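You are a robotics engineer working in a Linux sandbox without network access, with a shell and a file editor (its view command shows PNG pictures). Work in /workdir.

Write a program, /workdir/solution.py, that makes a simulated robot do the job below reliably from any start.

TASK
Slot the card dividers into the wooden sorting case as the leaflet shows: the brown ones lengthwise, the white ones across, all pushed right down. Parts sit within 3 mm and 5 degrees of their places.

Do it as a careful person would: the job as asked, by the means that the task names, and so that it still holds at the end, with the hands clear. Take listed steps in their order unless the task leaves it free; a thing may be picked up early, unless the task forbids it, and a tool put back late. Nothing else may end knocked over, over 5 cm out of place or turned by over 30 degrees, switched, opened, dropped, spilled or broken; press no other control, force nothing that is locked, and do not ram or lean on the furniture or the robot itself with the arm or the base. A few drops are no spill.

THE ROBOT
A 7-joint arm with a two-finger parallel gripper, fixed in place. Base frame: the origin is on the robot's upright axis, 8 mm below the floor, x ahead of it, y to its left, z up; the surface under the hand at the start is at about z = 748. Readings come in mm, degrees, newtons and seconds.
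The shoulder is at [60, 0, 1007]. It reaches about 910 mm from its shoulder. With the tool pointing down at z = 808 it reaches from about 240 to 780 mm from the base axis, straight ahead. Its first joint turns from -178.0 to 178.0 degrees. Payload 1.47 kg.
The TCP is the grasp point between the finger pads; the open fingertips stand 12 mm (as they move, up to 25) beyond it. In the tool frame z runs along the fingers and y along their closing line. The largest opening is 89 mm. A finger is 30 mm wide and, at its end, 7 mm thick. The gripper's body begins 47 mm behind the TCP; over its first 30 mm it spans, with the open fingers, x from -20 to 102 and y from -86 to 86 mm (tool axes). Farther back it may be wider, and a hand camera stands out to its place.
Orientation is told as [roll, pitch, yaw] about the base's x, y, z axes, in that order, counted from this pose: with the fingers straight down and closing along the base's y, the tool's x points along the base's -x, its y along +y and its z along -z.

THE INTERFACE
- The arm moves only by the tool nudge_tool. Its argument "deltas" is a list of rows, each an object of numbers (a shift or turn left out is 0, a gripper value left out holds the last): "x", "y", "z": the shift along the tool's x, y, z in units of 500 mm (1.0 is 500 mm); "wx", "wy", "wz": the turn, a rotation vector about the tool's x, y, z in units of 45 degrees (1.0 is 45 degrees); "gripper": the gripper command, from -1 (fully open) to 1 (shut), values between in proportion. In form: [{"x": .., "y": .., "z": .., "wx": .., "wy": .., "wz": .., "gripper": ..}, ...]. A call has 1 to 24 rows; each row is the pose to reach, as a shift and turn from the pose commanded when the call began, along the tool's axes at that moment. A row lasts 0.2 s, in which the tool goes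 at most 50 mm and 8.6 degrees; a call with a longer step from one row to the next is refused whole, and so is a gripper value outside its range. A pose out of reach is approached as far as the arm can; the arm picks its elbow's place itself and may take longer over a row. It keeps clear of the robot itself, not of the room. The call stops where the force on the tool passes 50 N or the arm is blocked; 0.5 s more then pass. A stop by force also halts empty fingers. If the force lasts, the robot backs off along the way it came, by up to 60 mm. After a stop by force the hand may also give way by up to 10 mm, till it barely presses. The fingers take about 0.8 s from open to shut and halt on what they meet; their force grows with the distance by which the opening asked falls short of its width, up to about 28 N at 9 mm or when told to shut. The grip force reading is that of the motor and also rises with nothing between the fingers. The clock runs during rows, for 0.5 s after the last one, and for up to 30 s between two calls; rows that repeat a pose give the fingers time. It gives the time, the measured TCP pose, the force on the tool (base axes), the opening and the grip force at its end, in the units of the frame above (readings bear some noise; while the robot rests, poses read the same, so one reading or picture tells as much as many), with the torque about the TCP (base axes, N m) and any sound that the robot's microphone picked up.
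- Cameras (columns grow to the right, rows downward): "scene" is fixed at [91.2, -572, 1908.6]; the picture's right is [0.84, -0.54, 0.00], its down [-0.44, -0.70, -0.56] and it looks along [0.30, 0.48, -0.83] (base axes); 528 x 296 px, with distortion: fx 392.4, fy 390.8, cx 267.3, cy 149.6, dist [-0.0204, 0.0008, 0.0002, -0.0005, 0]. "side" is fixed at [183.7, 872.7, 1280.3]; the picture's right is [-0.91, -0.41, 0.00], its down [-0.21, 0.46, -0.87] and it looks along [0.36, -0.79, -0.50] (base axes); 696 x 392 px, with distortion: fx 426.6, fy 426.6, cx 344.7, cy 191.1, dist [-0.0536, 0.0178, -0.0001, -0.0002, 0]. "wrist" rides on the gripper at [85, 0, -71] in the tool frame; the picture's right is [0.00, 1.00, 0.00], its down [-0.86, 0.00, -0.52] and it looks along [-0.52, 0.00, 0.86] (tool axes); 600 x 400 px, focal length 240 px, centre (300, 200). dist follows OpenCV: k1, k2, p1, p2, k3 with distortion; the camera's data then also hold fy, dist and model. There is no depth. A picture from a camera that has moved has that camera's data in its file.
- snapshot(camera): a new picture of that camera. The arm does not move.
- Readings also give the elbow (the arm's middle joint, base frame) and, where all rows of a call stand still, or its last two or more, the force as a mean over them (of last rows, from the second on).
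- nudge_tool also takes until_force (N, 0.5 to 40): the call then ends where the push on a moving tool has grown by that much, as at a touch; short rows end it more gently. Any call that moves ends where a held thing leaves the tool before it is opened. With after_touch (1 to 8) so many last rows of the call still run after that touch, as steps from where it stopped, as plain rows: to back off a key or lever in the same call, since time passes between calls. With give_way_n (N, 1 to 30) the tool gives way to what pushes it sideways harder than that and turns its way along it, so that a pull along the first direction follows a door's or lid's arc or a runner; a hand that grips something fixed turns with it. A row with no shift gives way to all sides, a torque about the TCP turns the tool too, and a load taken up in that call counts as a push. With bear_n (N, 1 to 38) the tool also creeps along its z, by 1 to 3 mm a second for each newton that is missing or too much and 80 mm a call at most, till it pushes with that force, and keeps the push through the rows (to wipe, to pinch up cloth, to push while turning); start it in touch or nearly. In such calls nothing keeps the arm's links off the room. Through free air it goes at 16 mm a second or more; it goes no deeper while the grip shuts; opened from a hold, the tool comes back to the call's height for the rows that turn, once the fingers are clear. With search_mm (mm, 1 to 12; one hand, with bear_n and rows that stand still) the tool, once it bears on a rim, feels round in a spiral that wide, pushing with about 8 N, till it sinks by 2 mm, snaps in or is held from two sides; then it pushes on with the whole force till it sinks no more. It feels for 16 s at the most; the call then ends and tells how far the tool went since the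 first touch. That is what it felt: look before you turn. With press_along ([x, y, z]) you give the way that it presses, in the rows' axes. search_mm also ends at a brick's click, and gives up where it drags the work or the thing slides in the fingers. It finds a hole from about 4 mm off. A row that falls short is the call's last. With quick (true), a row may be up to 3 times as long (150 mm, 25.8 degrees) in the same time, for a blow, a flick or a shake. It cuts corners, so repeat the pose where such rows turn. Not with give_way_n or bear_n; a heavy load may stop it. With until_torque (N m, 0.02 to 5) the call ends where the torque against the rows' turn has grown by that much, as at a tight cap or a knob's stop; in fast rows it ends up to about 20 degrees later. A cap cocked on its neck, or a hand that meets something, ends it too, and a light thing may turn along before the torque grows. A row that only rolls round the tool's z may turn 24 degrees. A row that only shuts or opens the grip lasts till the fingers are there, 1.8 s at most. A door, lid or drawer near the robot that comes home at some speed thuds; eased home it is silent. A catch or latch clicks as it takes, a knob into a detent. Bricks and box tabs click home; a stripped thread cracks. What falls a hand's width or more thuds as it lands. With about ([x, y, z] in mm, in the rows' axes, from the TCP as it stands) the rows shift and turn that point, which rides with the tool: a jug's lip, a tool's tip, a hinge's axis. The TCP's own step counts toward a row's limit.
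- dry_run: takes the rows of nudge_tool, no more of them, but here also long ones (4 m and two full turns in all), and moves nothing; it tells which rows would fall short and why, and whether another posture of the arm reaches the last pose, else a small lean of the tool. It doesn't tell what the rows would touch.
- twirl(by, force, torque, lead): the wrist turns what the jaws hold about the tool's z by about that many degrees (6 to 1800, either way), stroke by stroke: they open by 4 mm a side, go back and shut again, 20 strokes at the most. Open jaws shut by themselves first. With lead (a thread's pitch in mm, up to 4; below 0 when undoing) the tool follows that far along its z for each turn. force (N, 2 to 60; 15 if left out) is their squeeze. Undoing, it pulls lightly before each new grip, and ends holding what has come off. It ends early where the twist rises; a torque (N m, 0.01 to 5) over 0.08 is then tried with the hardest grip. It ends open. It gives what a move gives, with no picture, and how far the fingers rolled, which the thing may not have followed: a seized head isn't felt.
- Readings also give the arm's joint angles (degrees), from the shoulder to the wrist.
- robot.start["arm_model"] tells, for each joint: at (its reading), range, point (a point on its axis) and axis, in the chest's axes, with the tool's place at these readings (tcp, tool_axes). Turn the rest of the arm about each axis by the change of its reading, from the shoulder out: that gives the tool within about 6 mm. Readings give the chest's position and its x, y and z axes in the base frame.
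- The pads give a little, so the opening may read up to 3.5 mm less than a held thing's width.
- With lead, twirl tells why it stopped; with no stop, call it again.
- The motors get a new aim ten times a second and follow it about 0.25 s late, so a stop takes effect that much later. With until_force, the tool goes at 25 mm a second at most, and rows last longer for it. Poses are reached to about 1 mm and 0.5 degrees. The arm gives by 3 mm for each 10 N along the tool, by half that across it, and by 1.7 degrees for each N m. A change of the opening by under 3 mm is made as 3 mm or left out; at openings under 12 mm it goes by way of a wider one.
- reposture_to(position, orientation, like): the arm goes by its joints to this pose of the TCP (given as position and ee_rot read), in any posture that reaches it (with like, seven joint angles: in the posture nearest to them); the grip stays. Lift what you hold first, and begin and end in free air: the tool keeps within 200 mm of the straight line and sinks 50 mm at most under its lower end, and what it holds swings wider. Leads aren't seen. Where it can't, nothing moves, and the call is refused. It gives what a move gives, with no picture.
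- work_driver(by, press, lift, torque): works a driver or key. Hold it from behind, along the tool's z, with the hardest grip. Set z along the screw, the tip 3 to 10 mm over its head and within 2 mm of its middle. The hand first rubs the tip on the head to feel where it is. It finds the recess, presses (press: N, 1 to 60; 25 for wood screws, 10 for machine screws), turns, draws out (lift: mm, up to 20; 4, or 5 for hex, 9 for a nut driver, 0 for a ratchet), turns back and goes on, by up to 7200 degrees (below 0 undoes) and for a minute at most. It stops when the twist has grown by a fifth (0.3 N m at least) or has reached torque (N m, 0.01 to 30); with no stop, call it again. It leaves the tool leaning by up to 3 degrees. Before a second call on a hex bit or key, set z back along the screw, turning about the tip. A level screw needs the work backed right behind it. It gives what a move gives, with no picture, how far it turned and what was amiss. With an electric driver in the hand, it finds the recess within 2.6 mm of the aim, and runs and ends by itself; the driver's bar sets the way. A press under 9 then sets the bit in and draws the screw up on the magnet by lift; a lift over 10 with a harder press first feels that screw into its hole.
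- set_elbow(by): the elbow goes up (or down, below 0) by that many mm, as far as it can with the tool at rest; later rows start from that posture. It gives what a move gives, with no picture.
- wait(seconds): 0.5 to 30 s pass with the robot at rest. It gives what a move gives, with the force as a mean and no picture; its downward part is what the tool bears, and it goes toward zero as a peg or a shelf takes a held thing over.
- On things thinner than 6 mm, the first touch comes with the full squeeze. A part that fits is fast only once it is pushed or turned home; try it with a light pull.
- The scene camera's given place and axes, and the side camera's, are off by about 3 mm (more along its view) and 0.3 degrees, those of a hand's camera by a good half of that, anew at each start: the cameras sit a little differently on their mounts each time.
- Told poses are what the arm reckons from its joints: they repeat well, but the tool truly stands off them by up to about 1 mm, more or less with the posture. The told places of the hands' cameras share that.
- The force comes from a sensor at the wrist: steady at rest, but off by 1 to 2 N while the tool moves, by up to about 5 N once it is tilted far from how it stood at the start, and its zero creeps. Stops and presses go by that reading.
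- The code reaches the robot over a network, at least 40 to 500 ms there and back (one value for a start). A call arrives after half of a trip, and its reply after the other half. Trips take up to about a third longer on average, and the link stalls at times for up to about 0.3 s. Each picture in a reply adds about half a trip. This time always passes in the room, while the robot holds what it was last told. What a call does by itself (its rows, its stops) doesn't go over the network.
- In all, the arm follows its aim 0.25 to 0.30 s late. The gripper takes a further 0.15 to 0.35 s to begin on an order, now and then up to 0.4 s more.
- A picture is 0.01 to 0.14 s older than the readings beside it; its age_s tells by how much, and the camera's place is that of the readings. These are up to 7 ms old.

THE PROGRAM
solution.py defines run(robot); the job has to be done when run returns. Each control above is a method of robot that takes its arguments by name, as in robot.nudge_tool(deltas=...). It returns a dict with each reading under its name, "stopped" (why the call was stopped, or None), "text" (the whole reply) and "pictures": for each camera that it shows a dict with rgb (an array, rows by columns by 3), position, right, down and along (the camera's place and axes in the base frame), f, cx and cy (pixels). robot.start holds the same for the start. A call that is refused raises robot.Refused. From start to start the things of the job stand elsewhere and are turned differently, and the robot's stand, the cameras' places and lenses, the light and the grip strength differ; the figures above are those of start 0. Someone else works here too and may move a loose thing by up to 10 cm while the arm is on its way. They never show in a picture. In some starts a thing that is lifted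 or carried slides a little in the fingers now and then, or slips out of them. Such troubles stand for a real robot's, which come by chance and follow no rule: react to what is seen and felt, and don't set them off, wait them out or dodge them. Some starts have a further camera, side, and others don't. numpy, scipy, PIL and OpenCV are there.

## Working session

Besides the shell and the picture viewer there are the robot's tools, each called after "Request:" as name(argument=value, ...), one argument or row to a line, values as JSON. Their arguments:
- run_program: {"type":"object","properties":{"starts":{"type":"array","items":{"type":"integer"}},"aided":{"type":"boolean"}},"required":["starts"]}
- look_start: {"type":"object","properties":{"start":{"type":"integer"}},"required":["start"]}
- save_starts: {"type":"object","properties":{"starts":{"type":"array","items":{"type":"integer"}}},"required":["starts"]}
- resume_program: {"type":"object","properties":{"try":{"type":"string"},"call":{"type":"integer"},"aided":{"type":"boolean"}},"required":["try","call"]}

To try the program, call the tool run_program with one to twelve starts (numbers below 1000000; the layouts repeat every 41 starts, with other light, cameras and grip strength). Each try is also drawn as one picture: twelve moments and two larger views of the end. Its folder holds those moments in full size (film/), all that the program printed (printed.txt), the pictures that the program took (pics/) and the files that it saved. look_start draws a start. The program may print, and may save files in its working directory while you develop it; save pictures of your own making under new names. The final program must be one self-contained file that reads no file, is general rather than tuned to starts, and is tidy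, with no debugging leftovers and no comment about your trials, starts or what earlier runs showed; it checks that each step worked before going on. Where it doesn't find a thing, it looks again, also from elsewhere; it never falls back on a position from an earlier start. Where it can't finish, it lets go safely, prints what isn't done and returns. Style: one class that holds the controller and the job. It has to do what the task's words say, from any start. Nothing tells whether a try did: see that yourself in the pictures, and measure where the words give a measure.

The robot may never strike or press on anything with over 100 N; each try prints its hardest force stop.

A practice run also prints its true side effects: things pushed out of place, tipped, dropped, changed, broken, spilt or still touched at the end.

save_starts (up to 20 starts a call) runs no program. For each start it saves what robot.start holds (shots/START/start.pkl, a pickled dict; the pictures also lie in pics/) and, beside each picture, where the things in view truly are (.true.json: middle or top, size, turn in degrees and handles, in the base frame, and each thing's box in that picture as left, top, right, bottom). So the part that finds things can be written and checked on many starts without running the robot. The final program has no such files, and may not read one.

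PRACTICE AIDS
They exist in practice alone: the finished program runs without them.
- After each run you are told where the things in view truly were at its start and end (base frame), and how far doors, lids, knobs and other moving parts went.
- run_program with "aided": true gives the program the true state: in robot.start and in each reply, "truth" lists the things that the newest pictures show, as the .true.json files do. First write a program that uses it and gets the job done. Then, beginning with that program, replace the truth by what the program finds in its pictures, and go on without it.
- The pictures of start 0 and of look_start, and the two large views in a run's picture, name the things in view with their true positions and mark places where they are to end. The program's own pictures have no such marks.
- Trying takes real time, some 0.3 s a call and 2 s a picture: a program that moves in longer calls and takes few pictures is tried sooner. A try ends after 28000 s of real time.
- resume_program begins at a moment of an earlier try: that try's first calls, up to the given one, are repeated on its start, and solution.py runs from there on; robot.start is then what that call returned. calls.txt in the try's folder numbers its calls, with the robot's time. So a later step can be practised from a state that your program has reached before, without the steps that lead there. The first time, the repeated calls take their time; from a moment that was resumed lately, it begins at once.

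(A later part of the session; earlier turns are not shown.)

```bash
cd /workdir && cat p1_geom.py
```

```text
"""Slots the card dividers into the sorting case: four brown ones lengthwise, then six white ones across.

Things are found by fitting the edges of their known shapes to the pictures. Lengths are in mm, and a
pose is a 4 x 4 matrix in the base frame.
"""
from functools import cache
from itertools import islice, permutations, product
from types import SimpleNamespace

import cv2
import numpy as np
from scipy import fft, ndimage
from scipy.spatial.transform import Rotation

X, Y, Z = np.eye(3)

# The parts. A card's frame sits at its middle, with x along it, y through it and z up.
CARD_HEIGHT, CARD_THICKNESS = 62.0, 3.0
CASE_INSIDE, CASE_WALL, CASE_FLOOR, CASE_RIM = (140.0, 100.0), 6.3, 6.0, 50.0
PLATE_TOP, BLOCK_TOP = 8.0, 28.0
LEAFLET_CORNERS = np.array([(0, -210, 0), (0, 210, 0), (135, 210, 265), (135, -210, 265)], float)
BROWN_PLACES = (60.0, 20.0, -20.0, -60.0)
WHITE_PLACES = (-100.0, -60.0, -20.0, 20.0, 60.0, 100.0)


# ---------------------------------------------------------------- poses

def unit(v):
    return v / np.maximum(np.linalg.norm(v, axis=-1, keepdims=True), 1e-9)


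def length_of(lines):
    return np.linalg.norm(lines[..., 1, :] - lines[..., 0, :], axis=-1)


def pose_of(position=(0, 0, 0), roll=0.0, pitch=0.0, yaw=0.0):
    pose = np.eye(4)
    pose[:3, :3] = Rotation.from_euler("xyz", [roll, pitch, yaw], degrees=True).as_matrix()
    pose[:3, 3] = position
    return pose


def shifted(pose, by):
    moved = pose.copy()
    moved[:3, 3] += by
    return moved


def twisted(pose, twist):
    """The pose after a shift and a turn (radians) along its own axes."""
    step = np.eye(4)
    step[:3, :3] = Rotation.from_rotvec(twist[3:]).as_matrix()
    step[:3, 3] = twist[:3]
    return pose @ step


def twist_between(first, second):
    step = np.linalg.inv(first) @ second
    return np.r_[step[:3, 3], Rotation.from_matrix(step[:3, :3]).as_rotvec()]


def to_base(pose, points):
    return np.asarray(points, float) @ pose[:3, :3].T + pose[:3, 3]


def to_local(pose, points):
    return (np.asarray(points, float) - pose[:3, 3]) @ pose[:3, :3]


def heading(v):
    return np.degrees(np.arctan2(v[1], v[0]))


def nearest(angle, to, period=360.0):
    return to + (angle - to + period / 2) % period - period / 2


def same_way_round(pose, other):
    """The pose, or its half turn about its z, whichever lies nearer to the other."""
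    return pose if pose[:3, 0] @ other[:3, 0] >= 0 else pose @ pose_of(yaw=180)


def best_of(trials):
    """The (score, pose) trial with the highest score."""
    return max(trials, key=lambda trial: trial[0], default=(0.0, None))


def spread(x, y, z, roll, pitch, yaw):
    """How far a pose may be off along and about its own axes, given in mm and degrees."""
    return np.r_[x, y, z, np.radians([roll, pitch, yaw])]


# ---------------------------------------------------------------- shapes

def prism_edges(outline, y0, y1):
    """Edges (their ends and their two faces' normals) of a counter-clockwise (x, z) outline drawn out along y."""
    corners = [np.array([x, 0.0, z]) for x, z in outline]
    normals = [unit(np.cross(Y, b - a)) for a, b in zip(corners, corners[1:] + corners[:1])]
    edges = []
    for i, a in enumerate(corners):
        b = corners[(i + 1) % len(corners)]
        edges.append((a + y0 * Y, b + y0 * Y, normals[i], -Y))
        edges.append((a + y1 * Y, b + y1 * Y, normals[i], Y))
        edges.append((a + y0 * Y, a + y1 * Y, normals[i - 1], normals[i]))
    return edges


def box_edges(low, high):
    return prism_edges([(low[0], low[2]), (high[0], low[2]), (high[0], high[2]), (low[0], high[2])], low[1], high[1])


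def make_shape(boxes, edges, piece=14.0):
    """Boxes stand for the solid; the edges are cut into short pieces to be sought in pictures."""
    pieces = []
    for a, b, first, second in edges:
        count = int(np.ceil(np.linalg.norm(b - a) / piece))
        pieces += [(a + (b - a) * (k + 0.5) / count, (b - a) / count / 2, first, second) for k in range(count)]
    middle, half, first, second = (np.array(column, float) for column in zip(*pieces))
    return SimpleNamespace(boxes=np.sort(np.array(boxes, float), axis=1), middle=middle, half=half,
                           first=first, second=second)


def joined(parts):
    """One shape out of (shape, pose) parts that stand square to each other."""
    def points(field):
        return np.concatenate([to_base(pose, getattr(shape, field)) for shape, pose in parts])

    def vectors(field):
        return np.concatenate([getattr(shape, field) @ pose[:3, :3].T for shape, pose in parts])

    return SimpleNamespace(boxes=np.sort(points("boxes"), axis=1), middle=points("middle"), half=vectors("half"),
                           first=vectors("first"), second=vectors("second"))


def body_at(shape, pose, **more):
    return SimpleNamespace(shape=shape, pose=pose, **more)


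def card_shape(length, slots, slot_width, slots_up, piece):
    end, top, side, s = length / 2, CARD_HEIGHT / 2, CARD_THICKNESS / 2, slot_width / 2
    outline = [(-end, 3 - top), (2 - end, -top), (end - 2, -top), (end, 3 - top), (end, top - 4), (end - 3, top)]
    for x in sorted(slots, reverse=True):
        outline += [(x + s + 3, top), (x + s, top - 4), (x + s, -0.5), (x - s, -0.5), (x - s, top - 4),
                    (x - s - 3, top)]
    outline += [(3 - end, top), (-end, top - 4)]
    up = 1 if slots_up else -1
    outline = [(x, up * z) for x, z in outline][::up]
    cuts = [-end - s, *sorted(slots), end + s]
    boxes = [((-end, -side, -up * top), (end, side, -up * 0.5))]
    boxes += [((a + s, -side, 0), (b - s, side, up * top)) for a, b in zip(cuts, cuts[1:])]
    return make_shape(boxes, prism_edges(outline, -side, side), piece)


def rack_shape(half, block_x, places):
    boxes = [((-half[0], -half[1], 0), (half[0], half[1], PLATE_TOP))]
    for x, y, (a, b) in product((-block_x, block_x), places, ((-8.1, -2.2), (2.2, 8.1))):
        boxes.append(((x - 12, y + a, PLATE_TOP), (x + 12, y + b, BLOCK_TOP)))
    return make_shape(boxes, [edge for box in boxes for edge in box_edges(*box)])


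def case_shape():
    ix, iy = CASE_INSIDE
    hx, hy = ix + CASE_WALL, iy + CASE_WALL
    boxes = [((-hx, -hy, 0), (hx, hy, CASE_FLOOR))]
    edges = box_edges((-hx, -hy, 0), (hx, hy, CASE_RIM))
    for s in (-1, 1):
        boxes += [((s * ix, -hy, 0), (s * hx, hy, CASE_RIM)), ((-hx, s * iy, 0), (hx, s * hy, CASE_RIM))]
        for z in (CASE_RIM, CASE_FLOOR):
            edges.append((np.array([s * ix, -iy, z]), np.array([s * ix, iy, z]), Z, -s * X))
            edges.append((np.array([-ix, s * iy, z]), np.array([ix, s * iy, z]), Z, -s * Y))
    rib = make_shape([((2.2, -4, CASE_FLOOR), (7.2, 4, 42.5)), ((5.2, -4, CASE_FLOOR), (7.2, 4, 48))],
                     prism_edges([(2.2, CASE_FLOOR), (7.2, CASE_FLOOR), (7.2, 48), (5.2, 48), (2.2, 42.5)], -4, 4))
    guides = [(rib, pose_of((s * (ix - 4), y, 0), yaw=yaw)) for s, y, yaw in product((-1, 1), BROWN_PLACES, (90, -90))]
    return joined([(make_shape(boxes, edges), np.eye(4))] + guides)


def leaflet_shape():
    """A board that leans back along x from its foot, with all the room under it counted as solid."""
    lean, half, top = LEAFLET_CORNERS[2]
    boxes = [((lean * k / 24 - 1, -half, 0), (lean + 60, half, top * (k - 1) / 24)) for k in range(2, 25)]
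    return make_shape(boxes, [(a, b, -X, Z) for a, b in zip(LEAFLET_CORNERS, np.roll(LEAFLET_CORNERS, 1, 0))])


def rectangle(hx, hy):
    return [((-hx, s * hy), (hx, s * hy)) for s in (-1, 1)] + [((s * hx, -hy), (s * hx, hy)) for s in (-1, 1)]


def card_points(shape):
    """Points all over a card's middle plane, slots left out."""
    low, high = shape.boxes.transpose(1, 0, 2)
    end, _, top = high.max(0) - CARD_THICKNESS / 2
    points = np.array(list(product(np.linspace(-end, end, 111), [0], np.linspace(-top, top, 21))))[:, None]
    return points[((points >= low) & (points <= high)).all(2).any(1), 0]


def card_kind(name, length, slots, slot_width, plate, block_x, pitch, seats):
    """A sort of card, with its rack, its berths in that rack and its seats in the case in the leaflet's order."""
    places = (np.arange(len(seats)) - (len(seats) - 1) / 2) * pitch
    shape, fine_shape = (card_shape(length, slots, slot_width, name == "brown", piece) for piece in (14.0, 2.0))
    return SimpleNamespace(
        name=name, length=length, slots=slots, seats=seats, shape=shape, fine_shape=fine_shape,
        points=card_points(shape), rack_shape=rack_shape(plate, block_x, places), rack_lines={PLATE_TOP / 2: rectangle(*plate)},
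        pitch=pitch, berths=[pose_of((0, y, PLATE_TOP + CARD_HEIGHT / 2)) for y in places],
        offsets=sorted((x for x in range(-150, 150, 10) if abs(x) < length / 2 - 5), key=abs))


SEAT_HEIGHT = CASE_FLOOR + CARD_HEIGHT / 2
BROWN = card_kind("brown", 278.0, WHITE_PLACES, 3.8, (149.7, 84.7), 80.0, 40.0,
                  [pose_of((0, y, SEAT_HEIGHT)) for y in BROWN_PLACES])
WHITE = card_kind("white", 197.0, BROWN_PLACES, 4.4, (109.7, 119.7), 40.0, 38.0,
                  [pose_of((x, 0, SEAT_HEIGHT), yaw=90) for x in WHITE_PLACES])
CASE_SHAPE = case_shape()
TABLE_SHAPE = SimpleNamespace(boxes=np.array([[(-2000.0, -2000, -500), (2000, 2000, 0)]]))
CASE_LINES = {CASE_RIM: rectangle(CASE_INSIDE[0] + 5, CASE_INSIDE[1] + 5)}


def make_holder(name, bare, bare_lines, pitch, cards):
    """The case or a rack, as one body with the (kind, place) cards that stand in it."""
    return stocked(body_at(bare, None, name=name, bare=bare, bare_lines=bare_lines, pitch=pitch), cards)


def stocked(holder, cards):
    holder.cards = cards
    holder.shape = joined([(holder.bare, np.eye(4))] + [(kind.shape, place) for kind, place in cards])
    holder.lines = dict(holder.bare_lines)
    for kind, place in cards:
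        ends = to_base(place, np.outer((-0.5, 0.5), kind.length * X))
        holder.lines.setdefault(place[2, 3] + CARD_HEIGHT / 2, []).append(ends[:, :2])
    return holder


def clearances(points, bodies, limit=8.0):
    """How near each point comes to the bodies, up to a limit; below 0 where it lies inside."""
    room = np.full(len(points), limit)
    for body in bodies:
        local, (low, high) = to_local(body.pose, points), body.shape.boxes.transpose(1, 0, 2)
        close = np.flatnonzero(((local > low.min(0) - limit) & (local < high.max(0) + limit)).all(1))
        if len(close):
            local = local[close, None]
            near = ((low < local.max(0) + limit) & (high > local.min(0) - limit)).all(1)
            gaps = np.maximum(low[near] - local, local - high[near]).max(2)
            room[close] = np.minimum(room[close], gaps.min(1, initial=limit))
    return room


def inside_hull(points, spot):
    """How far the spot lies inside the outline round the points, seen from above."""
    if len(points) < 3:
        return -np.inf
    return cv2.pointPolygonTest(cv2.convexHull(np.float32(points[:, :2])), spot[:2].tolist(), True)


# ---------------------------------------------------------------- the hand
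# Its frame sits at the TCP, with y along the closing line, z up the fingers and the camera towards -x.

def fingertip(gap):
    """How far the fingertips stand beyond the TCP at this opening; the fingers swing on 55 mm links."""
    return np.sqrt(55.0 ** 2 - (gap / 2 - 9.0) ** 2) - 30.3


def finger_pieces(gap):
    """The fingers as convex pieces: an outline in the hand's (y, z) and the span along its x."""
    pad, tip = gap / 2, -fingertip(gap)
    knee_y = np.interp(gap, (0, 14, 30, 62, 89), (53, 60, 67, 80, 88))
    knee_z = np.interp(gap, (0, 14, 30, 62, 89), (42, 43, 47, 59, 72))
    pieces = [([(pad, tip), (pad + 7, tip), (pad + 7, tip + 10), (pad, tip + 10)], 16),
              ([(pad, tip + 10), (pad + 14, tip + 10), (pad + 14, tip + 42), (pad, tip + 42)], 16),
              ([(pad + 2, tip + 42), (pad + 15, tip + 42), (pad + 30, tip + 58), (pad + 6, 52)], 16),
              ([(pad + 15, tip + 52), (knee_y, knee_z), (knee_y - 6, knee_z + 14), (pad + 15, tip + 66)], 10)]
    return [([(s * y, z) for y, z in outline], (-width, width)) for s in (-1, 1) for outline, width in pieces]


PALM_PIECES = [([(-53, 49), (53, 49), (53, 100), (-53, 100)], (-30, 30)),
               ([(-50, 100), (50, 100), (45, 300), (-45, 300)], (-42, 42)),
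               ([(-16, 68), (16, 68), (16, 105), (-16, 105)], (-113, -72))]


@cache
def hand_points(gap):
    """Points all over the hand at this opening, too close together for a card to pass between them."""
    points = []
    for outline, (front, back) in finger_pieces(gap) + PALM_PIECES:
        spacing = 4 if min(z for _, z in outline) < 100 else 10
        rim = np.concatenate([np.linspace(a, b, int(np.linalg.norm(b - a) / spacing) + 1, endpoint=False)
                              for a, b in zip(np.array(outline), np.roll(outline, -1, 0))])
        points += [np.insert(rim, 0, x, axis=1) for x in np.linspace(front, back, (back - front) // spacing + 1)]
    return np.concatenate(points)


# ---------------------------------------------------------------- pictures

def make_view(picture):
    pose = np.eye(4)
    pose[:3, :3] = Rotation.from_matrix(np.array([picture[k] for k in ("right", "down", "along")]).T).as_matrix()
    pose[:3, 3] = picture["position"]
    rgb = np.asarray(picture["rgb"], np.float32)
    free = np.zeros(rgb.shape[:2], np.uint8)
    free[3:-3, 3:-3] = 1
    return SimpleNamespace(rgb=rgb, free=free, told=pose, pose=pose, dist=picture.get("dist"),
                           focal=np.array([picture["f"], picture.get("fy", picture["f"])], float),
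                           centre=np.array([picture["cx"], picture["cy"]], float) - 0.5)


def project(view, points):
    local = to_local(view.pose, points)
    flat = np.clip(local[..., :2] / np.maximum(local[..., 2:], 1e-3), -20, 20)
    if view.dist is not None:
        r2 = np.minimum((flat ** 2).sum(-1, keepdims=True), 2.0)
        flat = flat * (1 + view.dist[0] * r2 + view.dist[1] * r2 ** 2)
    return flat * view.focal + view.centre


def sample(image, pixels, how=cv2.INTER_LINEAR):
    """The image's values at any array of pixels; 0 outside it."""
    count = pixels.size // 2
    grid = np.zeros((count // 512 + 1, 512, 2), np.float32)
    grid.reshape(-1, 2)[:count] = pixels.reshape(-1, 2)
    values = cv2.remap(image, grid, None, how).reshape(-1, *image.shape[2:])
    return values[:count].reshape(pixels.shape[:-1] + image.shape[2:])


def blank_out(view, points):
    """Leaves the outline round these points out of the view."""
    ahead = points[to_local(view.pose, points)[:, 2] > 8]
    if len(ahead) > 2:
        hull = cv2.convexHull(np.rint(project(view, ahead)).astype(np.int32))
        cv2.fillConvexPoly(view.free, hull, 0)
        cv2.polylines(view.free, [hull], True, 0, 9)


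def in_picture(view, points):
    return sample(view.free, project(view, points), cv2.INTER_NEAREST) > 0


def hidden(eye, points, body):
    """Which of the points the body hides from the eye."""
    start = to_local(body.pose, eye)
< truncated lines 338-380 >
...xis=1) / 4, 0, 1)
    return SimpleNamespace(points=points, half=half, gain=gain, weight=weight, strength=strength, place=place)


def leverage(probe, pose):
    """Pixels that each piece moves across its edge for a twist of the body along the pose's axes."""
    gain = probe.gain @ pose[:3, :3]
    return np.hstack([gain, np.cross(to_local(pose, probe.points), gain)])


def best_steps(probe, width):
    """For each piece the offset of the colour step that suits it best, and how well it suits."""
    merit = probe.strength * np.exp(-0.5 * (probe.place / width) ** 2)
    pick = (np.arange(len(merit)), merit.argmax(1))
    return probe.place[pick], merit[pick]


def support(views, body, scene, worth=lambda view, pose: 1.0):
    """The share of the body's visible edges that the pictures bear out; lengthwise and other edges count alike."""
    found, total = np.zeros(2), np.zeros(2)
    for view in views:
        probe = probe_edges(view, body, scene, 3)
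        if probe:
            lengthwise = np.abs(unit(probe.half) @ body.pose[:3, 0]) > 0.9
            weight = probe.weight * worth(view, body.pose)
            found += np.bincount(lengthwise, weight * best_steps(probe, 0.9)[1], 2)
            total += np.bincount(lengthwise, weight, 2)
    overall = found.sum() / (total.sum() + 2)
    return np.sqrt(np.prod((found + 3 * overall) / (total + 3)))


def snap_to_edges(views, body, scene, span, count=9):
    """Moves the body to the best pose on a grid that reaches span either way."""
    axes = [np.linspace(-s, s, count) if s else [0.0] for s in span]
    twists = np.array(list(product(*axes)))
    score = np.zeros(len(twists))
    for view in views:
        probe = probe_edges(view, body, scene, 22)
        if probe is None:
            continue
        lever = leverage(probe, body.pose)
        width = np.clip(0.8 * np.linalg.norm(lever * span, axis=1) / (count - 1), 0.7, 3)
        offsets = np.arange(-22, 22.1, 0.5)
        strongest = np.argsort(-probe.strength, axis=1)[:, :12]
        place, strength = (np.take_along_axis(a, strongest, 1)[..., None] for a in (probe.place, probe.strength))
        table = (strength * np.exp(-0.5 * ((offsets - place) / width[:, None, None]) ** 2)).max(1)
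        table[:, [0, -1]] = table.mean(1, keepdims=True)
        column = np.clip(np.rint(2 * lever @ twists.T + 44), 0, 88).astype(int)
        score += probe.weight @ np.take_along_axis(table, column, 1)
    nearness = 1 - 0.03 * ((twists / np.where(span > 0, span, 1)) ** 2).sum(1)
    body.pose = twisted(body.pose, twists[((score + 1e-6) * nearness).argmax()])


def refine(views, body, scene, doubt, prior=None, widths=(1.6, 1.1, 0.8, 0.7)):
    """Fits the body's pose to the edges nearby, held to the prior pose by doubt. Gives the support."""
    prior = body.pose if prior is None else prior
    for width in widths:
        normal = np.diag(doubt ** -2.0)
        pull = normal @ twist_between(body.pose, prior)
        for view in views:
            probe = probe_edges(view, body, scene, 4)
            if probe:
                offset, merit = best_steps(probe, width)
                lever = leverage(probe, body.pose)
                weighted = lever.T * probe.weight * merit / 0.5 ** 2
                normal, pull = normal + weighted @ lever, pull + weighted @ offset
        body.pose = twisted(body.pose, np.linalg.solve(normal, pull))
    return support(views, body, scene)


def fit_mount(views, bodies):
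    """Fits the hand camera's seat on its mount together with the poses of level bodies seen from several sides."""
    mount, slack = np.eye(4), []
    for view in views:
        alone = body_at(bodies[0].shape, bodies[0].pose)
        snap_to_edges([view], alone, [], spread(8, 8, 10, 0, 0, 0), 13)
        if refine([view], alone, [], spread(5, 5, 5, 0.3, 0.3, 1)) > 0.6:
            view.pose = bodies[0].pose @ np.linalg.inv(alone.pose) @ view.pose
        slack.append(np.linalg.inv(view.told) @ view.pose)
    doubt = np.concatenate([spread(1.5, 1.5, 2, 0.2, 0.2, 0.2)]
                           + [spread(0.25, 0.25, 0.25, 0.05, 0.05, 0.05)] * len(views)
                           + [spread(50, 50, 50, 0.001, 0.001, 10)] * len(bodies))
    for width in (1.2, 1.5, 1.2, 1, 0.8, 0.7):
        normal = np.diag(doubt ** -2.0)
        pull = normal @ np.concatenate([twist_between(pose, np.eye(4)) for pose in [mount] + slack]
                                       + [np.zeros(6)] * len(bodies))
        for (v, view), (b, body) in product(enumerate(views, 1), enumerate(bodies, 1 + len(views))):
            probe = probe_edges(view, body, bodies, 4)
            if probe:
                offset, merit = best_steps(probe, width)
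                lever = np.zeros((len(offset), len(normal)))
                lever[:, :6] = lever[:, 6 * v:6 * v + 6] = -leverage(probe, view.pose)
                lever[:, 6 * b:6 * b + 6] = leverage(probe, body.pose)
                weighted = lever.T * probe.weight * merit / 0.7 ** 2
                normal, pull = normal + weighted @ lever, pull + weighted @ offset
        steps = iter(np.linalg.solve(normal, pull).reshape(-1, 6))
        mount = twisted(mount, next(steps))
        slack = [twisted(pose, next(steps)) for pose in slack]
        for body in bodies:
            body.pose = twisted(body.pose, next(steps))
        for view, pose in zip(views, slack):
            view.pose = view.told @ mount @ pose
    for view in views:
        view.pose = view.told @ mount
    return mount


def edge_field(rgb, faint):
    """The ways in which a picture's colours step, as complex numbers of doubled angle and of size up to 1."""
    image = cv2.GaussianBlur(np.log(rgb + 15), (0, 0), 0.7)
    slope = cv2.Scharr(image, cv2.CV_32F, 1, 0) / 32 + 1j * cv2.Scharr(image, cv2.CV_32F, 0, 1) / 32
    return (slope ** 2).sum(2) / ((np.abs(slope) ** 2).sum(2) + faint ** 2)


def line_field(view, corner, z, cells, cell):
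    """Edge directions (as doubled angles) that the view shows on a square of the level plane at z."""
    ticks = (np.arange(2 * cells) - 0.5) * cell / 2
    plane = np.stack([*np.meshgrid(corner[0] + ticks, corner[1] + ticks), np.full((2 * cells,) * 2, z)], -1)
    pixels = project(view, plane)
    field = edge_field(sample(view.rgb, pixels), 0.07)
    field *= cv2.erode(sample(view.free, pixels, cv2.INTER_NEAREST), np.ones((3, 3), np.uint8))
    return ndimage.gaussian_filter(field.reshape(cells, 2, cells, 2).mean((1, 3)), 0.6)


def outline_matches(view, lines, table, around, reach, count):
    """Poses on the table, within reach of a place, at which level lines {height: lines} best suit the view."""
    cell = 4.0
    cells = fft.next_fast_len(int(2 * (reach + 190) / cell))
    corner = np.asarray(around[:2]) - cells * cell / 2
    spectra = {z: fft.fft2(line_field(view, corner, table + z, cells, cell)) for z in lines}
    best, best_yaw = np.zeros((cells, cells)), np.zeros((cells, cells))
    for yaw in range(0, 180, 3):
        total = 0
        for z, segments in lines.items():
            stamp = np.zeros((cells, cells), np.complex64)
            for a, b in segments:
                a, b = (complex(*end) * np.exp(1j * np.radians(yaw)) / cell for end in (a, b))
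                spots = np.linspace(a, b, int(abs(b - a)))
                where = np.rint([spots.imag, spots.real]).astype(int)
                np.add.at(stamp, tuple(where), -((b - a) / abs(b - a)) ** 2)
            total = total + spectra[z] * np.conj(fft.fft2(stamp))
        score = fft.ifft2(total).real
        best_yaw[score > best] = yaw
        best = np.maximum(best, score)
    rows, columns = np.nonzero((best == ndimage.maximum_filter(best, 7)) & (best > 0.4 * best.max()))
    found = [pose_of((*(corner + cell * np.array([c, r])), table), yaw=best_yaw[r, c])
             for r, c in sorted(zip(rows, columns), key=lambda spot: -best[spot])]
    return [pose for pose in found if np.linalg.norm(pose[:2, 3] - around[:2]) < reach][:count]


def doubled(lines):
    """The directions of picture lines as doubled angles, which are the same from either end."""
    x, y = np.moveaxis(unit(lines[..., 1, :] - lines[..., 0, :]), -1, 0)
    return np.stack([x * x - y * y, 2 * x * y], -1)


def line_map(view, lines, thickness):
    """A picture of the lines' directions."""
    image = np.zeros(view.free.shape + (2,), np.float32)
    for (a, b), direction in zip(np.rint(lines).astype(int).tolist(), doubled(lines).tolist()):
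        cv2.line(image, a, b, direction, thickness)
    return cv2.GaussianBlur(image, (0, 0), 1.2)


def agreement(image, lines, count=1):
    """How well each picture line runs along those of a line map, from 0 to 1."""
    shares = ((np.arange(count) + 0.5) / count)[:, None]
    pixels = lines[..., :1, :] * (1 - shares) + lines[..., 1:, :] * shares
    found, direction = sample(image, pixels, cv2.INTER_NEAREST), doubled(lines)[..., None, :]
    return np.maximum(8 * (found * direction).sum(-1) - 7 * np.linalg.norm(found, axis=-1), 0).mean(-1)


def straight_lines(view):
    """The view's straight edges, the longest last."""
    logs = np.log(view.rgb + 12)
    channels = (75 * (logs.mean(2) - 2.4), 128 + 90 * cv2.GaussianBlur(logs[..., 0] - logs[..., 2], (0, 0), 0.8))
    detector = cv2.createLineSegmentDetector()
    found = [detector.detect(np.clip(channel, 0, 255).astype(np.uint8))[0] for channel in channels]
    lines = np.concatenate([np.zeros((1, 2, 2))] + [part.reshape(-1, 2, 2) for part in found if part is not None])
    lines = lines[sample(view.free, lines.mean(1), cv2.INTER_NEAREST) > 0]
    return lines[length_of(lines).argsort()]


def unexplained_map(view, scene):
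    """A line map of all the view's edges, with those that the scene accounts for made faint."""
    field = -edge_field(view.rgb, 0.03) * view.free
    image = cv2.GaussianBlur(np.dstack([field.real, field.imag]), (0, 0), 0.8)
    points, half = map(np.concatenate, zip(*(visible_edges(view, body, scene) for body in scene)))
    known = project(view, np.stack([points - half, points + half], 1))
    known = line_map(view, known[length_of(known).argsort()], 4)
    return image * (1 - 0.7 * np.clip((known * unit(image)).sum(2, keepdims=True), 0, 1) ** 4)


def find_leaflet(view, behind, outward):
    """A list with the leaflet, which stands somewhere behind a place on the table; empty where it doesn't show."""
    image = line_map(view, straight_lines(view), 5)
    outline = np.stack([LEAFLET_CORNERS, np.roll(LEAFLET_CORNERS, 1, 0)], 1)
    shifts = np.array(list(product(range(120, 460, 8), range(-280, 280, 8), [0])))
    trials = []
    for yaw in outward + np.arange(-45, 45, 2):
        frame = pose_of(behind, yaw=yaw)
        scores = np.sqrt(agreement(image, project(view, to_base(frame, outline + shifts[:, None, None])), 8)).sum(1)
        trials.append((scores.max(), frame @ pose_of(shifts[scores.argmax()])))
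    leaflet = body_at(leaflet_shape(), best_of(trials)[1])
    return [leaflet] if refine([view], leaflet, [], spread(9, 9, 5, 0.5, 0.5, 3), widths=(3, 2, 1)) > 0.55 else []


def lines_in_space(views, lines):
    """Every stretch in space that a long line of one view and a long line of another could both show."""
    def rays(view, ends):
        ends = ends[length_of(ends) > 22]
        return np.insert((ends - view.centre) / view.focal, 2, 1, axis=-1) @ view.pose[:3, :3].T

    found = []
    for (view, ends), (other, other_ends) in permutations(zip(views, lines), 2):
        sights, eye = rays(view, ends), view.pose[:3, 3]
        planes, own_planes = (unit(np.cross(r[:, 0], r[:, 1])) for r in (rays(other, other_ends), sights))
        depth = (planes @ (other.pose[:3, 3] - eye) / (sights @ planes.T + 1e-9)).transpose(0, 2, 1)
        sound = (depth > 0).all(2) & (np.abs(own_planes @ planes.T) < 0.985)
        found.append((eye + depth[..., None] * sights[:, None])[sound])
    return np.concatenate(found)


def face_shown(view, pose):
    """From 0 where a card at this pose is seen edge-on, like any mere line, to 1 where its face shows well."""
    sight = unit(view.pose[:3, 3] - pose[..., :3, 3])
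    return np.clip(6 * np.abs((sight * pose[..., :3, 1]).sum(-1)) - 0.4, 0, 1)


def card_on_edge(views, maps, kind, edge, table):
    """The score and pose of the card that suits the line maps best among all with this stretch on a long edge."""
    def merit(lines, count):
        return sum(face_shown(view, planes)[:, None] * agreement(image, project(view, lines), count)
                   for view, image in zip(views, maps))

    along, half = unit(edge[1] - edge[0]), round(kind.length / 4)
    frame = pose_of(edge.mean(0), pitch=-np.degrees(np.arcsin(along[2])), yaw=heading(along))
    planes = np.array([frame @ pose_of(roll=roll) for roll in range(0, 360, 5)])
    planes = planes[edge[:, 2].min() + CARD_HEIGHT * planes[:, 2, 2] > table - 5]
    reach = 2 * half - int(length_of(edge) / 4) + 4
    spots = edge.mean(0) + 2 * np.arange(-reach, reach + 1)[:, None] * along
    near, middle, far = (spots + z * planes[:, None, :3, 2] for z in (0, CARD_HEIGHT / 2, CARD_HEIGHT))
    sides = sum(merit(np.stack([row, row + along], -2), 1) for row in (near[:1], far))
    halves = np.array([merit(np.stack([middle, row], -2), 4) for row in (near, far)])
    halves -= ndimage.uniform_filter1d(halves, 20)
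    centres = np.arange(half, len(spots) - half)
    walls = np.add.outer(kind.slots, (-2, 2)).ravel().astype(int) // 2
    ends = sum(halves)[:, centres[:, None] + (-half, half)].sum(2)
    scores = np.array([ends + row[:, centres[:, None] + walls].sum(2) for row in halves])
    scores *= ndimage.uniform_filter1d(sides, 2 * half)[:, centres]
    slots_far, plane, centre = np.unravel_index(scores.argmax(), scores.shape)
    pose = planes[plane] @ pose_of(roll=0 if slots_far == (kind is BROWN) else 180)
    pose[:3, 3] = middle[plane, centres[centre]]
    return scores.max(), pose


def card_guesses(views, kind, scene, table, count=60):
    """Poses, in any attitude on or near the bodies of the scene, at which a card would explain further edges."""
    maps = [unexplained_map(view, scene) for view in views]
    edges = lines_in_space(views, [straight_lines(view) for view in views])
    edges = edges[(np.abs(edges[..., 2] - table - 65) < 69).all(1) & (length_of(edges) < kind.length + 10)
                  & (np.abs(edges[:, 1, 2] - edges[:, 0, 2]) < 0.6 * length_of(edges))]
    edges = edges[clearances(edges.mean(1), scene, 120.0) < 120]
    shares = sum(agreement(image, project(view, edges), 12) for view, image in zip(views, maps))
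    edges = edges[np.argsort(-shares ** 4 * length_of(edges))]
    guesses = []
    while len(edges) and len(guesses) < count:
        guesses.append(card_on_edge(views, maps, kind, edges[0], table))
        a, b = edges[0]
        edges = edges[np.linalg.norm(np.cross(edges - a, unit(b - a)), axis=2).max(1) > 5]
    return [pose for _, pose in sorted(guesses, key=lambda guess: -guess[0])[:10]]
```

```bash
cd /workdir && sed -n 334,384p p1_geom.py; sed -n 1,300p p2_job.py
```

```text
def hidden(eye, points, body):
    """Which of the points the body hides from the eye."""
    start = to_local(body.pose, eye)
    rays = (to_local(body.pose, points) - start + 1e-6).astype(np.float32)
    low, high = (body.shape.boxes + [[0.2], [-0.2]] - start).astype(np.float32).transpose(1, 2, 0)
    enter, leave = 0, 1 - 1 / np.linalg.norm(rays, axis=1, keepdims=True)
    for k in range(3):
        a, b = low[k] / rays[:, k:k + 1], high[k] / rays[:, k:k + 1]
        enter, leave = np.maximum(enter, np.minimum(a, b)), np.minimum(leave, np.maximum(a, b))
    return (enter < leave).any(1)


def visible_edges(view, body, scene):
    """Middles and half lengths of the body's edge pieces that the view shows."""
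    shape, eye = body.shape, view.pose[:3, 3]
    sight = to_local(body.pose, eye) - shape.middle
    facing = ((sight * shape.first).sum(1) > 0) | ((sight * shape.second).sum(1) > 0)
    points = to_base(body.pose, shape.middle)
    keep = np.flatnonzero(facing & in_picture(view, points))
    for other in [body] + [other for other in scene if other is not body]:
        keep = keep[~hidden(eye, points[keep], other)]
    return points[keep], shape.half[keep] @ body.pose[:3, :3].T


def probe_edges(view, body, scene, reach):
    """Looks across each visible edge piece, reach pixels either way, for steps in colour."""
    points, half = visible_edges(view, body, scene)
    if len(points) < 4:
        return None
    middle = project(view, points)
    along = (project(view, points + half) - project(view, points - half)) / 2
    across = unit(along)[:, ::-1] * (1, -1)
    offsets = np.arange(-reach - 1, reach + 1.1, 0.5)
    grid = (middle[:, None, None] + np.linspace(-0.7, 0.7, 6)[:, None, None] * along[:, None, None]
            + offsets[:, None] * across[:, None, None])
    grid = np.clip(grid, 1, np.array(view.free.shape[::-1]) - 2)
    profile = ndimage.gaussian_filter1d(sample(view.rgb, grid, cv2.INTER_CUBIC).mean(1), 0.8, axis=1)
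    linear = np.abs(profile) ** 2.2
    step = np.linalg.norm(linear[:, 2:] - linear[:, :-2], axis=2)
    before, here, after = step[:, :-2], step[:, 1:-1], step[:, 2:]
    light = ndimage.uniform_filter1d(profile.mean(2), 9, axis=1)[:, 2:-2]
    contrast = ((profile[:, 3:-1] - profile[:, 1:-3]) ** 2).sum(2)
    strength = np.where((here > before) & (here >= after), contrast / (contrast + (3 + 0.06 * light) ** 2), 0)
    place = offsets[2:-2] + 0.25 * np.clip((after - before) / np.maximum(2 * here - before - after, 1e-6), -1, 1)
    gain = np.stack([((project(view, points + 0.1 * axis) - middle) * across).sum(1) / 0.1 for axis in (X, Y, Z)], 1)
    weight = np.clip(np.linalg.norm(along, axis=1) / 4, 0, 1)
    return SimpleNamespace(points=points, half=half, gain=gain, weight=weight, strength=strength, place=place)


def leverage(probe, pose):


# ---------------------------------------------------------------- the job

TABLE_GUESS = 742.0
FULL_OPENING, NARROW_OPENING = 89.0, 14.0
REACH = 641.0   # from the shoulder to the wrist's middle, a little short of full stretch
HOVER_HEIGHT, CARRY_HEIGHT, OVERVIEW_HEIGHT = 135.0, 170.0, 330.0   # of the TCP over the table
GRIP_DEPTHS = (50, 33, 22, 14, 8)   # how far the fingers reach over a card's top edge, the safest first
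TOUCH_FORCE, PRESS_FORCE, DRAG_FORCE = 4.5, 10.0, 4.0


class DividerJob:
    """Drives the arm, keeps track of the case, the racks and the card in work, and does the job."""

    def __init__(self, robot):
        start = robot.start
        self.robot, self.reading = robot, start
        self.shoulder = np.add(start["chest position"], start["arm_model"]["point"][0])
        self.aim = np.r_[start["position"], start["ee_rot"]].astype(float)
        self.aim[5] = nearest(self.aim[5], self.facing(self.aim[:3]) - start["joint angles"][6])
        self.camera = np.linalg.inv(self.hand()) @ make_view(start["pictures"]["wrist"]).told
        self.mount = np.eye(4)
        self.table = TABLE_GUESS
        self.case = make_holder("case", CASE_SHAPE, CASE_LINES, 40.0, [])
        self.racks = {kind.name: make_holder(f"{kind.name} rack", kind.rack_shape, kind.rack_lines, kind.pitch,
                                             [(kind, berth) for berth in kind.berths]) for kind in (BROWN, WHITE)}
        self.bystanders = []
        self.card = None    # the card in work, with its kind and its seat
        self.held = None    # its pose in the hand's frame while the fingers have it by its faces

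    # ------------------------------------------------------------ reach and room

    def hand(self):
        return pose_of(self.aim[:3], *self.aim[3:])

    def facing(self, position):
        """The yaw at which the last joint stands in the middle of its range, with the camera on the far side."""
        return heading(position - self.shoulder) - 180

    def stretch(self, hand):
        """How far the wrist's middle is from the shoulder with the hand at this pose."""
        to_wrist = hand[:3, 3] + 247 * hand[:3, 2] - self.shoulder
        along = to_wrist @ hand[:3, 2]
        return np.hypot(along, np.linalg.norm(to_wrist - along * hand[:3, 2]) - 76)

    def reachable(self, hand, limit=REACH):
        """Whether the hand can get to this pose and straight up from it."""
        turn = nearest(heading(hand[:3, 0]) - self.facing(hand[:3, 3]), 0)
        return abs(turn) < 150 and max(self.stretch(hand), self.stretch(self.at_height(hand, HOVER_HEIGHT))) < limit

    def within_reach(self, hand):
        """The pose, drawn in towards the robot as far as the arm's length and the leaflet ask."""
        inward = unit((self.shoulder - hand[:3, 3]) * (1, 1, 0))
        poses = (shifted(hand, inward * by) for by in range(0, 600, 2))
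        return next((pose for pose in poses if self.stretch(pose) < REACH
                     and clearances(to_base(pose, hand_points(45)), self.bystanders).min() > 7), hand)

    def at_height(self, pose, height):
        return shifted(pose, (self.table + height - pose[2, 3]) * Z)

    def both_ways(self, pose):
        """A pose and its half turn about its z; first the one with x towards the robot."""
        return sorted((pose, pose @ pose_of(yaw=180)), key=lambda way: way[:2, 0] @ (way[:3, 3] - self.shoulder)[:2])

    def holders(self):
        return [holder for holder in (self.case, *self.racks.values()) if holder.pose is not None]

    def obstacles(self):
        return [body_at(TABLE_SHAPE, pose_of(self.table * Z))] + self.holders() + self.bystanders

    def has_room(self, hands, gap, *more):
        """Whether the hand, at each of these poses, keeps clear of everything on the table."""
        return all(clearances(points, [body]).min() > 1.2
                   for points in (to_base(hand, hand_points(gap)) for hand in hands)
                   for body in (*self.obstacles(), *more))

    def card_clearances(self, pose):
        return clearances(to_base(pose, self.card.kind.points), self.obstacles())

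    # ------------------------------------------------------------ moving

    def aim_of(self, hand):
        aim = np.r_[hand[:3, 3], Rotation.from_matrix(hand[:3, :3]).as_euler("xyz", degrees=True)]
        aim[5] = nearest(aim[5], self.facing(aim[:3]))
        return aim

    def rows(self, aims):
        units = np.outer((500, np.pi / 4), (-1, 1, -1)).ravel()
        twists = [twist_between(self.hand(), pose_of(aim[:3], *aim[3:])) / units for aim in aims]
        return [dict(zip(("x", "y", "z", "wx", "wy", "wz"), twist.tolist())) for twist in twists]

    def send(self, aims, opening=None, **options):
        """Runs one call through these aims, and notes where a held card gets lost. False where it ended early."""
        grip = {} if opening is None else {"gripper": float(1 - 2 * opening / FULL_OPENING)}
        self.reading = self.robot.nudge_tool(deltas=[row | grip for row in self.rows(aims)], **options)
        measured = np.r_[self.reading["position"], nearest(np.array(self.reading["ee_rot"]), aims[len(aims) // 2][3:])]
        done = not self.reading["stopped"] and "out of reach" not in self.reading["text"]
        trust = 1.0 if not done or "bear_n" in options else 0.5 * (np.linalg.norm(self.reading["force"]) < 1.5)
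        self.aim = aims[-1] + trust * (measured - aims[-1])
        if self.held is not None:
            self.card.pose = self.hand() @ self.held
            if self.reading["finger_gap"] < 1.2:
                self.held = None
        return done

    def move(self, hand, opening=None, step=40.0, **options):
        """Goes straight to the pose, step mm a row. False where it fell short."""
        goal = self.aim_of(hand)
        way = np.abs(goal - self.aim)
        count = int(max(np.linalg.norm(way[:3]) / step, way[3:].sum() / 8)) + 1
        aims = np.linspace(self.aim, goal, count + 1)[1:]
        return all(self.send(part, opening, **options) for part in np.array_split(aims, (count + 21) // 22))

    def feel(self, hand, step=5.0, force=TOUCH_FORCE):
        """Goes slowly to the pose and stops at a touch. True where it got there untouched."""
        return self.move(hand, step=step, until_force=force)

    def set_opening(self, opening):
        self.send([self.aim], opening)

    def rise(self, height=CARRY_HEIGHT):
        """Goes straight up to that height over the table, drawing in only where the arm is too short."""
        for level, step in ((min(height, HOVER_HEIGHT), 15.0), (height, 40.0)):
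            if self.aim[2] < self.table + level - 3:
                self.move(self.within_reach(self.at_height(self.hand(), level)), step=step)

    def hover(self, hand, height=CARRY_HEIGHT, opening=None):
        """Goes up, and then over to the place above this pose."""
        self.rise(height)
        self.move(self.within_reach(self.at_height(hand, height)), opening)

    def touch(self, spot, force):
        """Presses the shut fingertips down at a pose. Gives how far above it they met something."""
        hand = shifted(spot, fingertip(0) * Z)
        self.hover(hand, HOVER_HEIGHT, 0)
        self.set_opening(0)
        if self.feel(shifted(hand, 12 * Z)) or force > TOUCH_FORCE:
            self.feel(shifted(hand, -12 * Z), 3.0, force)
        return self.reading["position"][2] - hand[2, 3]

    # ------------------------------------------------------------ seeing

    def scene(self, but=None):
        loose = [self.card] if self.card and self.card.located else []
        return [body for body in self.holders() + loose if body is not but]

    def look(self):
        """A view from the hand's camera, with the fingers blanked out."""
        self.send([self.aim])
        view = make_view(self.robot.snapshot(camera="wrist")["pictures"]["wrist"])
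        view.pose = view.told @ self.mount
        view.hand = view.told @ np.linalg.inv(self.camera)
        view.free[int(view.centre[1] + 0.72 * view.focal[1]):] = 0
        for outline, span in finger_pieces(self.reading["finger_gap"]):
            blank_out(view, to_base(view.hand, [(x, y, z) for x in span for y, z in outline]))
        if self.held is not None:
            self.fit_held_card(view)
        return view

    def overview(self, azimuth, radius):
        place = self.shoulder + radius * pose_of(yaw=azimuth)[:3, 0]
        self.hover(pose_of(place, pitch=25, yaw=azimuth - 180), OVERVIEW_HEIGHT)
        return self.look()

    def look_round(self, pose, back=-15.0):
        """Three views of a pose, a quarter turn apart, with the fingers straight down and this far back from it."""
        views = []
        middle = nearest(heading(pose[:3, 0]), self.facing(pose[:3, 3]), 90)
        for turn in sorted((-90, 0, 90), reverse=bool(self.aim[5] > middle)):
            hand = pose_of(pose[:3, 3], yaw=middle + turn) @ pose_of(-back * X)
            self.hover(hand, CARRY_HEIGHT + abs(turn) / 3, FULL_OPENING if self.held is None else None)
            views.append(self.look())
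        return views

    def search(self, holder, views, around, reach, rise=0.0):
        """The support and the pose that suit the holder best near a place; rise is the doubt in its height."""
        others = self.scene(but=holder)

        def fitted(pose, seen_in, span):
            trial = body_at(holder.shape, pose)
            if any(np.linalg.norm((pose - other.pose)[:2, 3]) < 170 for other in self.holders() if other is not holder):
                return 0.0, pose
            snap_to_edges(seen_in, trial, others, spread(span, span, rise, 0, 0, span / 3), 7 if rise else 9)
            refine(seen_in, trial, others, spread(3, 3, rise + 0.05, 0.01, 0.01, 1), widths=(1.4, 0.9, 0.7))
            return support(views, trial, others), trial.pose

        trials = [fitted(pose, [view], 7) for view in views
                  for pose in outline_matches(view, holder.lines, self.table, around, reach, 4)]
        if holder.pose is not None:
            score, pose = fitted(holder.pose, views, 4)
            trials.append((score + 0.03, pose))
        best = best_of(trials)
        for _ in range(4 if len(views) > 1 and best[0] else 0):
            steps = [fitted(best[1] @ pose_of(holder.pitch * way), views, 3) for way in (0 * X, X, -X, Y, -Y)]
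            best = best_of(steps)
            if best is steps[0]:
                break
        return best

    def find(self, holder, views, azimuth, rise=0.0):
        """Finds the holder in the views, adding further overviews until it shows."""
        further = [(azimuth + turn, radius) for radius in (470, 330) for turn in (0, 40, -40, 80, -80)]
        for extra in [None] + further:
            if extra:
                views.append(self.overview(np.clip(extra[0], -150, 150), extra[1]))
            around = self.shoulder + 550 * pose_of(yaw=extra[0] if extra else azimuth)[:3, 0]
            score, pose = self.search(holder, views, around, 480, rise)
            if score > 0.62:
                holder.pose = pose
                return
        raise RuntimeError(f"the {holder.name} is nowhere to be seen")

    def survey(self):
        """Finds the case, the racks and the leaflet, the table's height and the true seat of the hand's camera."""
        scene = make_view(self.robot.start["pictures"]["scene"])
        eye, sight = scene.pose[:3, 3], scene.pose[:3, 2]
        azimuth = heading(eye + sight * (self.table - eye[2]) / sight[2] - self.shoulder)
        views = [self.overview(azimuth + turn, 500) for turn in (-20, 20, 0)]
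        self.find(self.case, views, azimuth, rise=16)
        self.table = self.case.pose[2, 3]
        views += self.look_round(self.case.pose)
        self.case.pose = self.search(self.case, views[-3:], self.case.pose[:3, 3], 130, rise=6)[1]
        self.mount = fit_mount(views, [self.case])
        self.table = self.case.pose[2, 3]
        for rack in self.racks.values():
            self.find(rack, views, azimuth)
        self.mount = fit_mount(views, self.holders())
        self.table = self.case.pose[2, 3]
        self.sound_floor()
        row = heading((self.racks["brown"].pose - self.racks["white"].pose)[:3, 3])
        self.bystanders = find_leaflet(scene, self.case.pose[:3, 3], nearest(row + 90, azimuth, 180))

    def sound_floor(self):
        """Touches the case's floor, to bring heights as they are seen into line with heights as they are felt."""
        error = self.touch(self.both_ways(shifted(self.case.pose, CASE_FLOOR * Z))[0], TOUCH_FORCE)
        if abs(error) < 5:
            self.table += error
            self.mount = np.linalg.inv(self.camera) @ shifted(self.camera @ self.mount, error * Z)
        for holder in self.holders():
            holder.pose = self.at_height(holder.pose, 0)

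    def track(self, holder, view):
        """Brings the holder's pose up to date, looking again where it has been moved. True where it has stayed."""
        before = holder.pose
        score, pose = self.search(holder, [view], before[:3, 3], 130)
        if score > 0.65 and np.linalg.norm((pose - before)[:3, 3]) < 5:
            holder.pose = same_way_round(pose, before)
            return True
        self.find(holder, self.look_round(before), heading(before[:3, 3] - self.shoulder))
        holder.pose = same_way_round(holder.pose, before)
        return np.linalg.norm((holder.pose - before)[:3, 3]) < 2

    def fit_held_card(self, view):
        """Reads from its top edge how far the card has slid and tipped in the fingers, then blanks it out."""
        def fitted(slide):
            trial = body_at(self.card.kind.fine_shape, shifted(view.hand @ self.held, -slide * Z))
            snap_to_edges([view], trial, [], spread(0, 1, 5, 0, 6, 0), 11)
            snap_to_edges([view], trial, [], spread(3, 0, 0, 0, 0, 0), 25)
            return refine([view], trial, [], spread(1.5, 0.5, 5, 0.1, 2, 0.3)) - 0.001 * slide, trial.pose

        score, pose = best_of(map(fitted, (0, 7, 16, 27, 40)))
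        change = twist_between(view.hand @ self.held, pose)
        if score > 0.6:
            self.held = twisted(self.held, change * (np.abs(change) > spread(2, np.inf, 2.5, np.inf, 1.5, np.inf)))
        top = [(x, y, CARD_HEIGHT / 2) for x in np.linspace(-0.5, 0.5, 60) * self.card.kind.length for y in (-2, 2)]
        blank_out(view, to_base(view.hand @ self.held, top))

    def search_card(self, views):
        """The support and the pose, in any attitude, that suit the loose card best."""
        kind, scene = self.card.kind, self.holders()

        def fitted(pose):
            trial = body_at(kind.shape, pose)
            snap_to_edges(views, trial, scene, spread(2, 3, 3, 4, 1, 1), 3)
            refine(views, trial, scene, spread(5, 5, 5, 5, 3, 3), widths=(2.5, 1.8, 1.3, 1, 0.8, 0.7))
            room = self.card_clearances(trial.pose)
            sunk_or_afloat = 0.12 * np.clip(abs(room.min() - 1.5) - 1.5, 0, 2) + 2 * np.mean(room < -0.3)
            return support(views, trial, scene, lambda *seen: face_shown(*seen) / 4) - sunk_or_afloat, trial.pose

        free = [holder.pose @ place
                for holder, places in ((self.case, kind.seats), (self.racks[kind.name], kind.berths))
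                for place in places if all(place is not taken for _, taken in holder.cards)]
        best = best_of(map(fitted, card_guesses(views, kind, scene, self.table) + free))
        nudges = [pose_of(by * way) for way, sizes in ((X, (0, 6, -6, 40, -40, 80, -80)), (Y, (3, -3)), (Z, (4, -4)))
                  for by in sizes] + [pose_of(roll=roll) for roll in (12, -12, 180)]
        for _ in range(2):
            best = best_of([best] + [fitted(best[1] @ nudge) for nudge in nudges])
        return best

    def find_card(self):
        """Looks for the loose card from several sides, first where it was last known to be."""
        card, rack = self.card, self.racks[self.card.kind.name]
        card.located = False
        between = shifted(rack.pose, (self.case.pose - rack.pose)[:3, 3] / 2)
        spots = [card.pose] + [spot @ pose_of(by * X, yaw=by / 4)
                               for by in (0, -120, 120, 60) for spot in (between, self.case.pose, rack.pose)]
        views = []
        for _ in range(len(spots)):
            spot = spots.pop(0)
```

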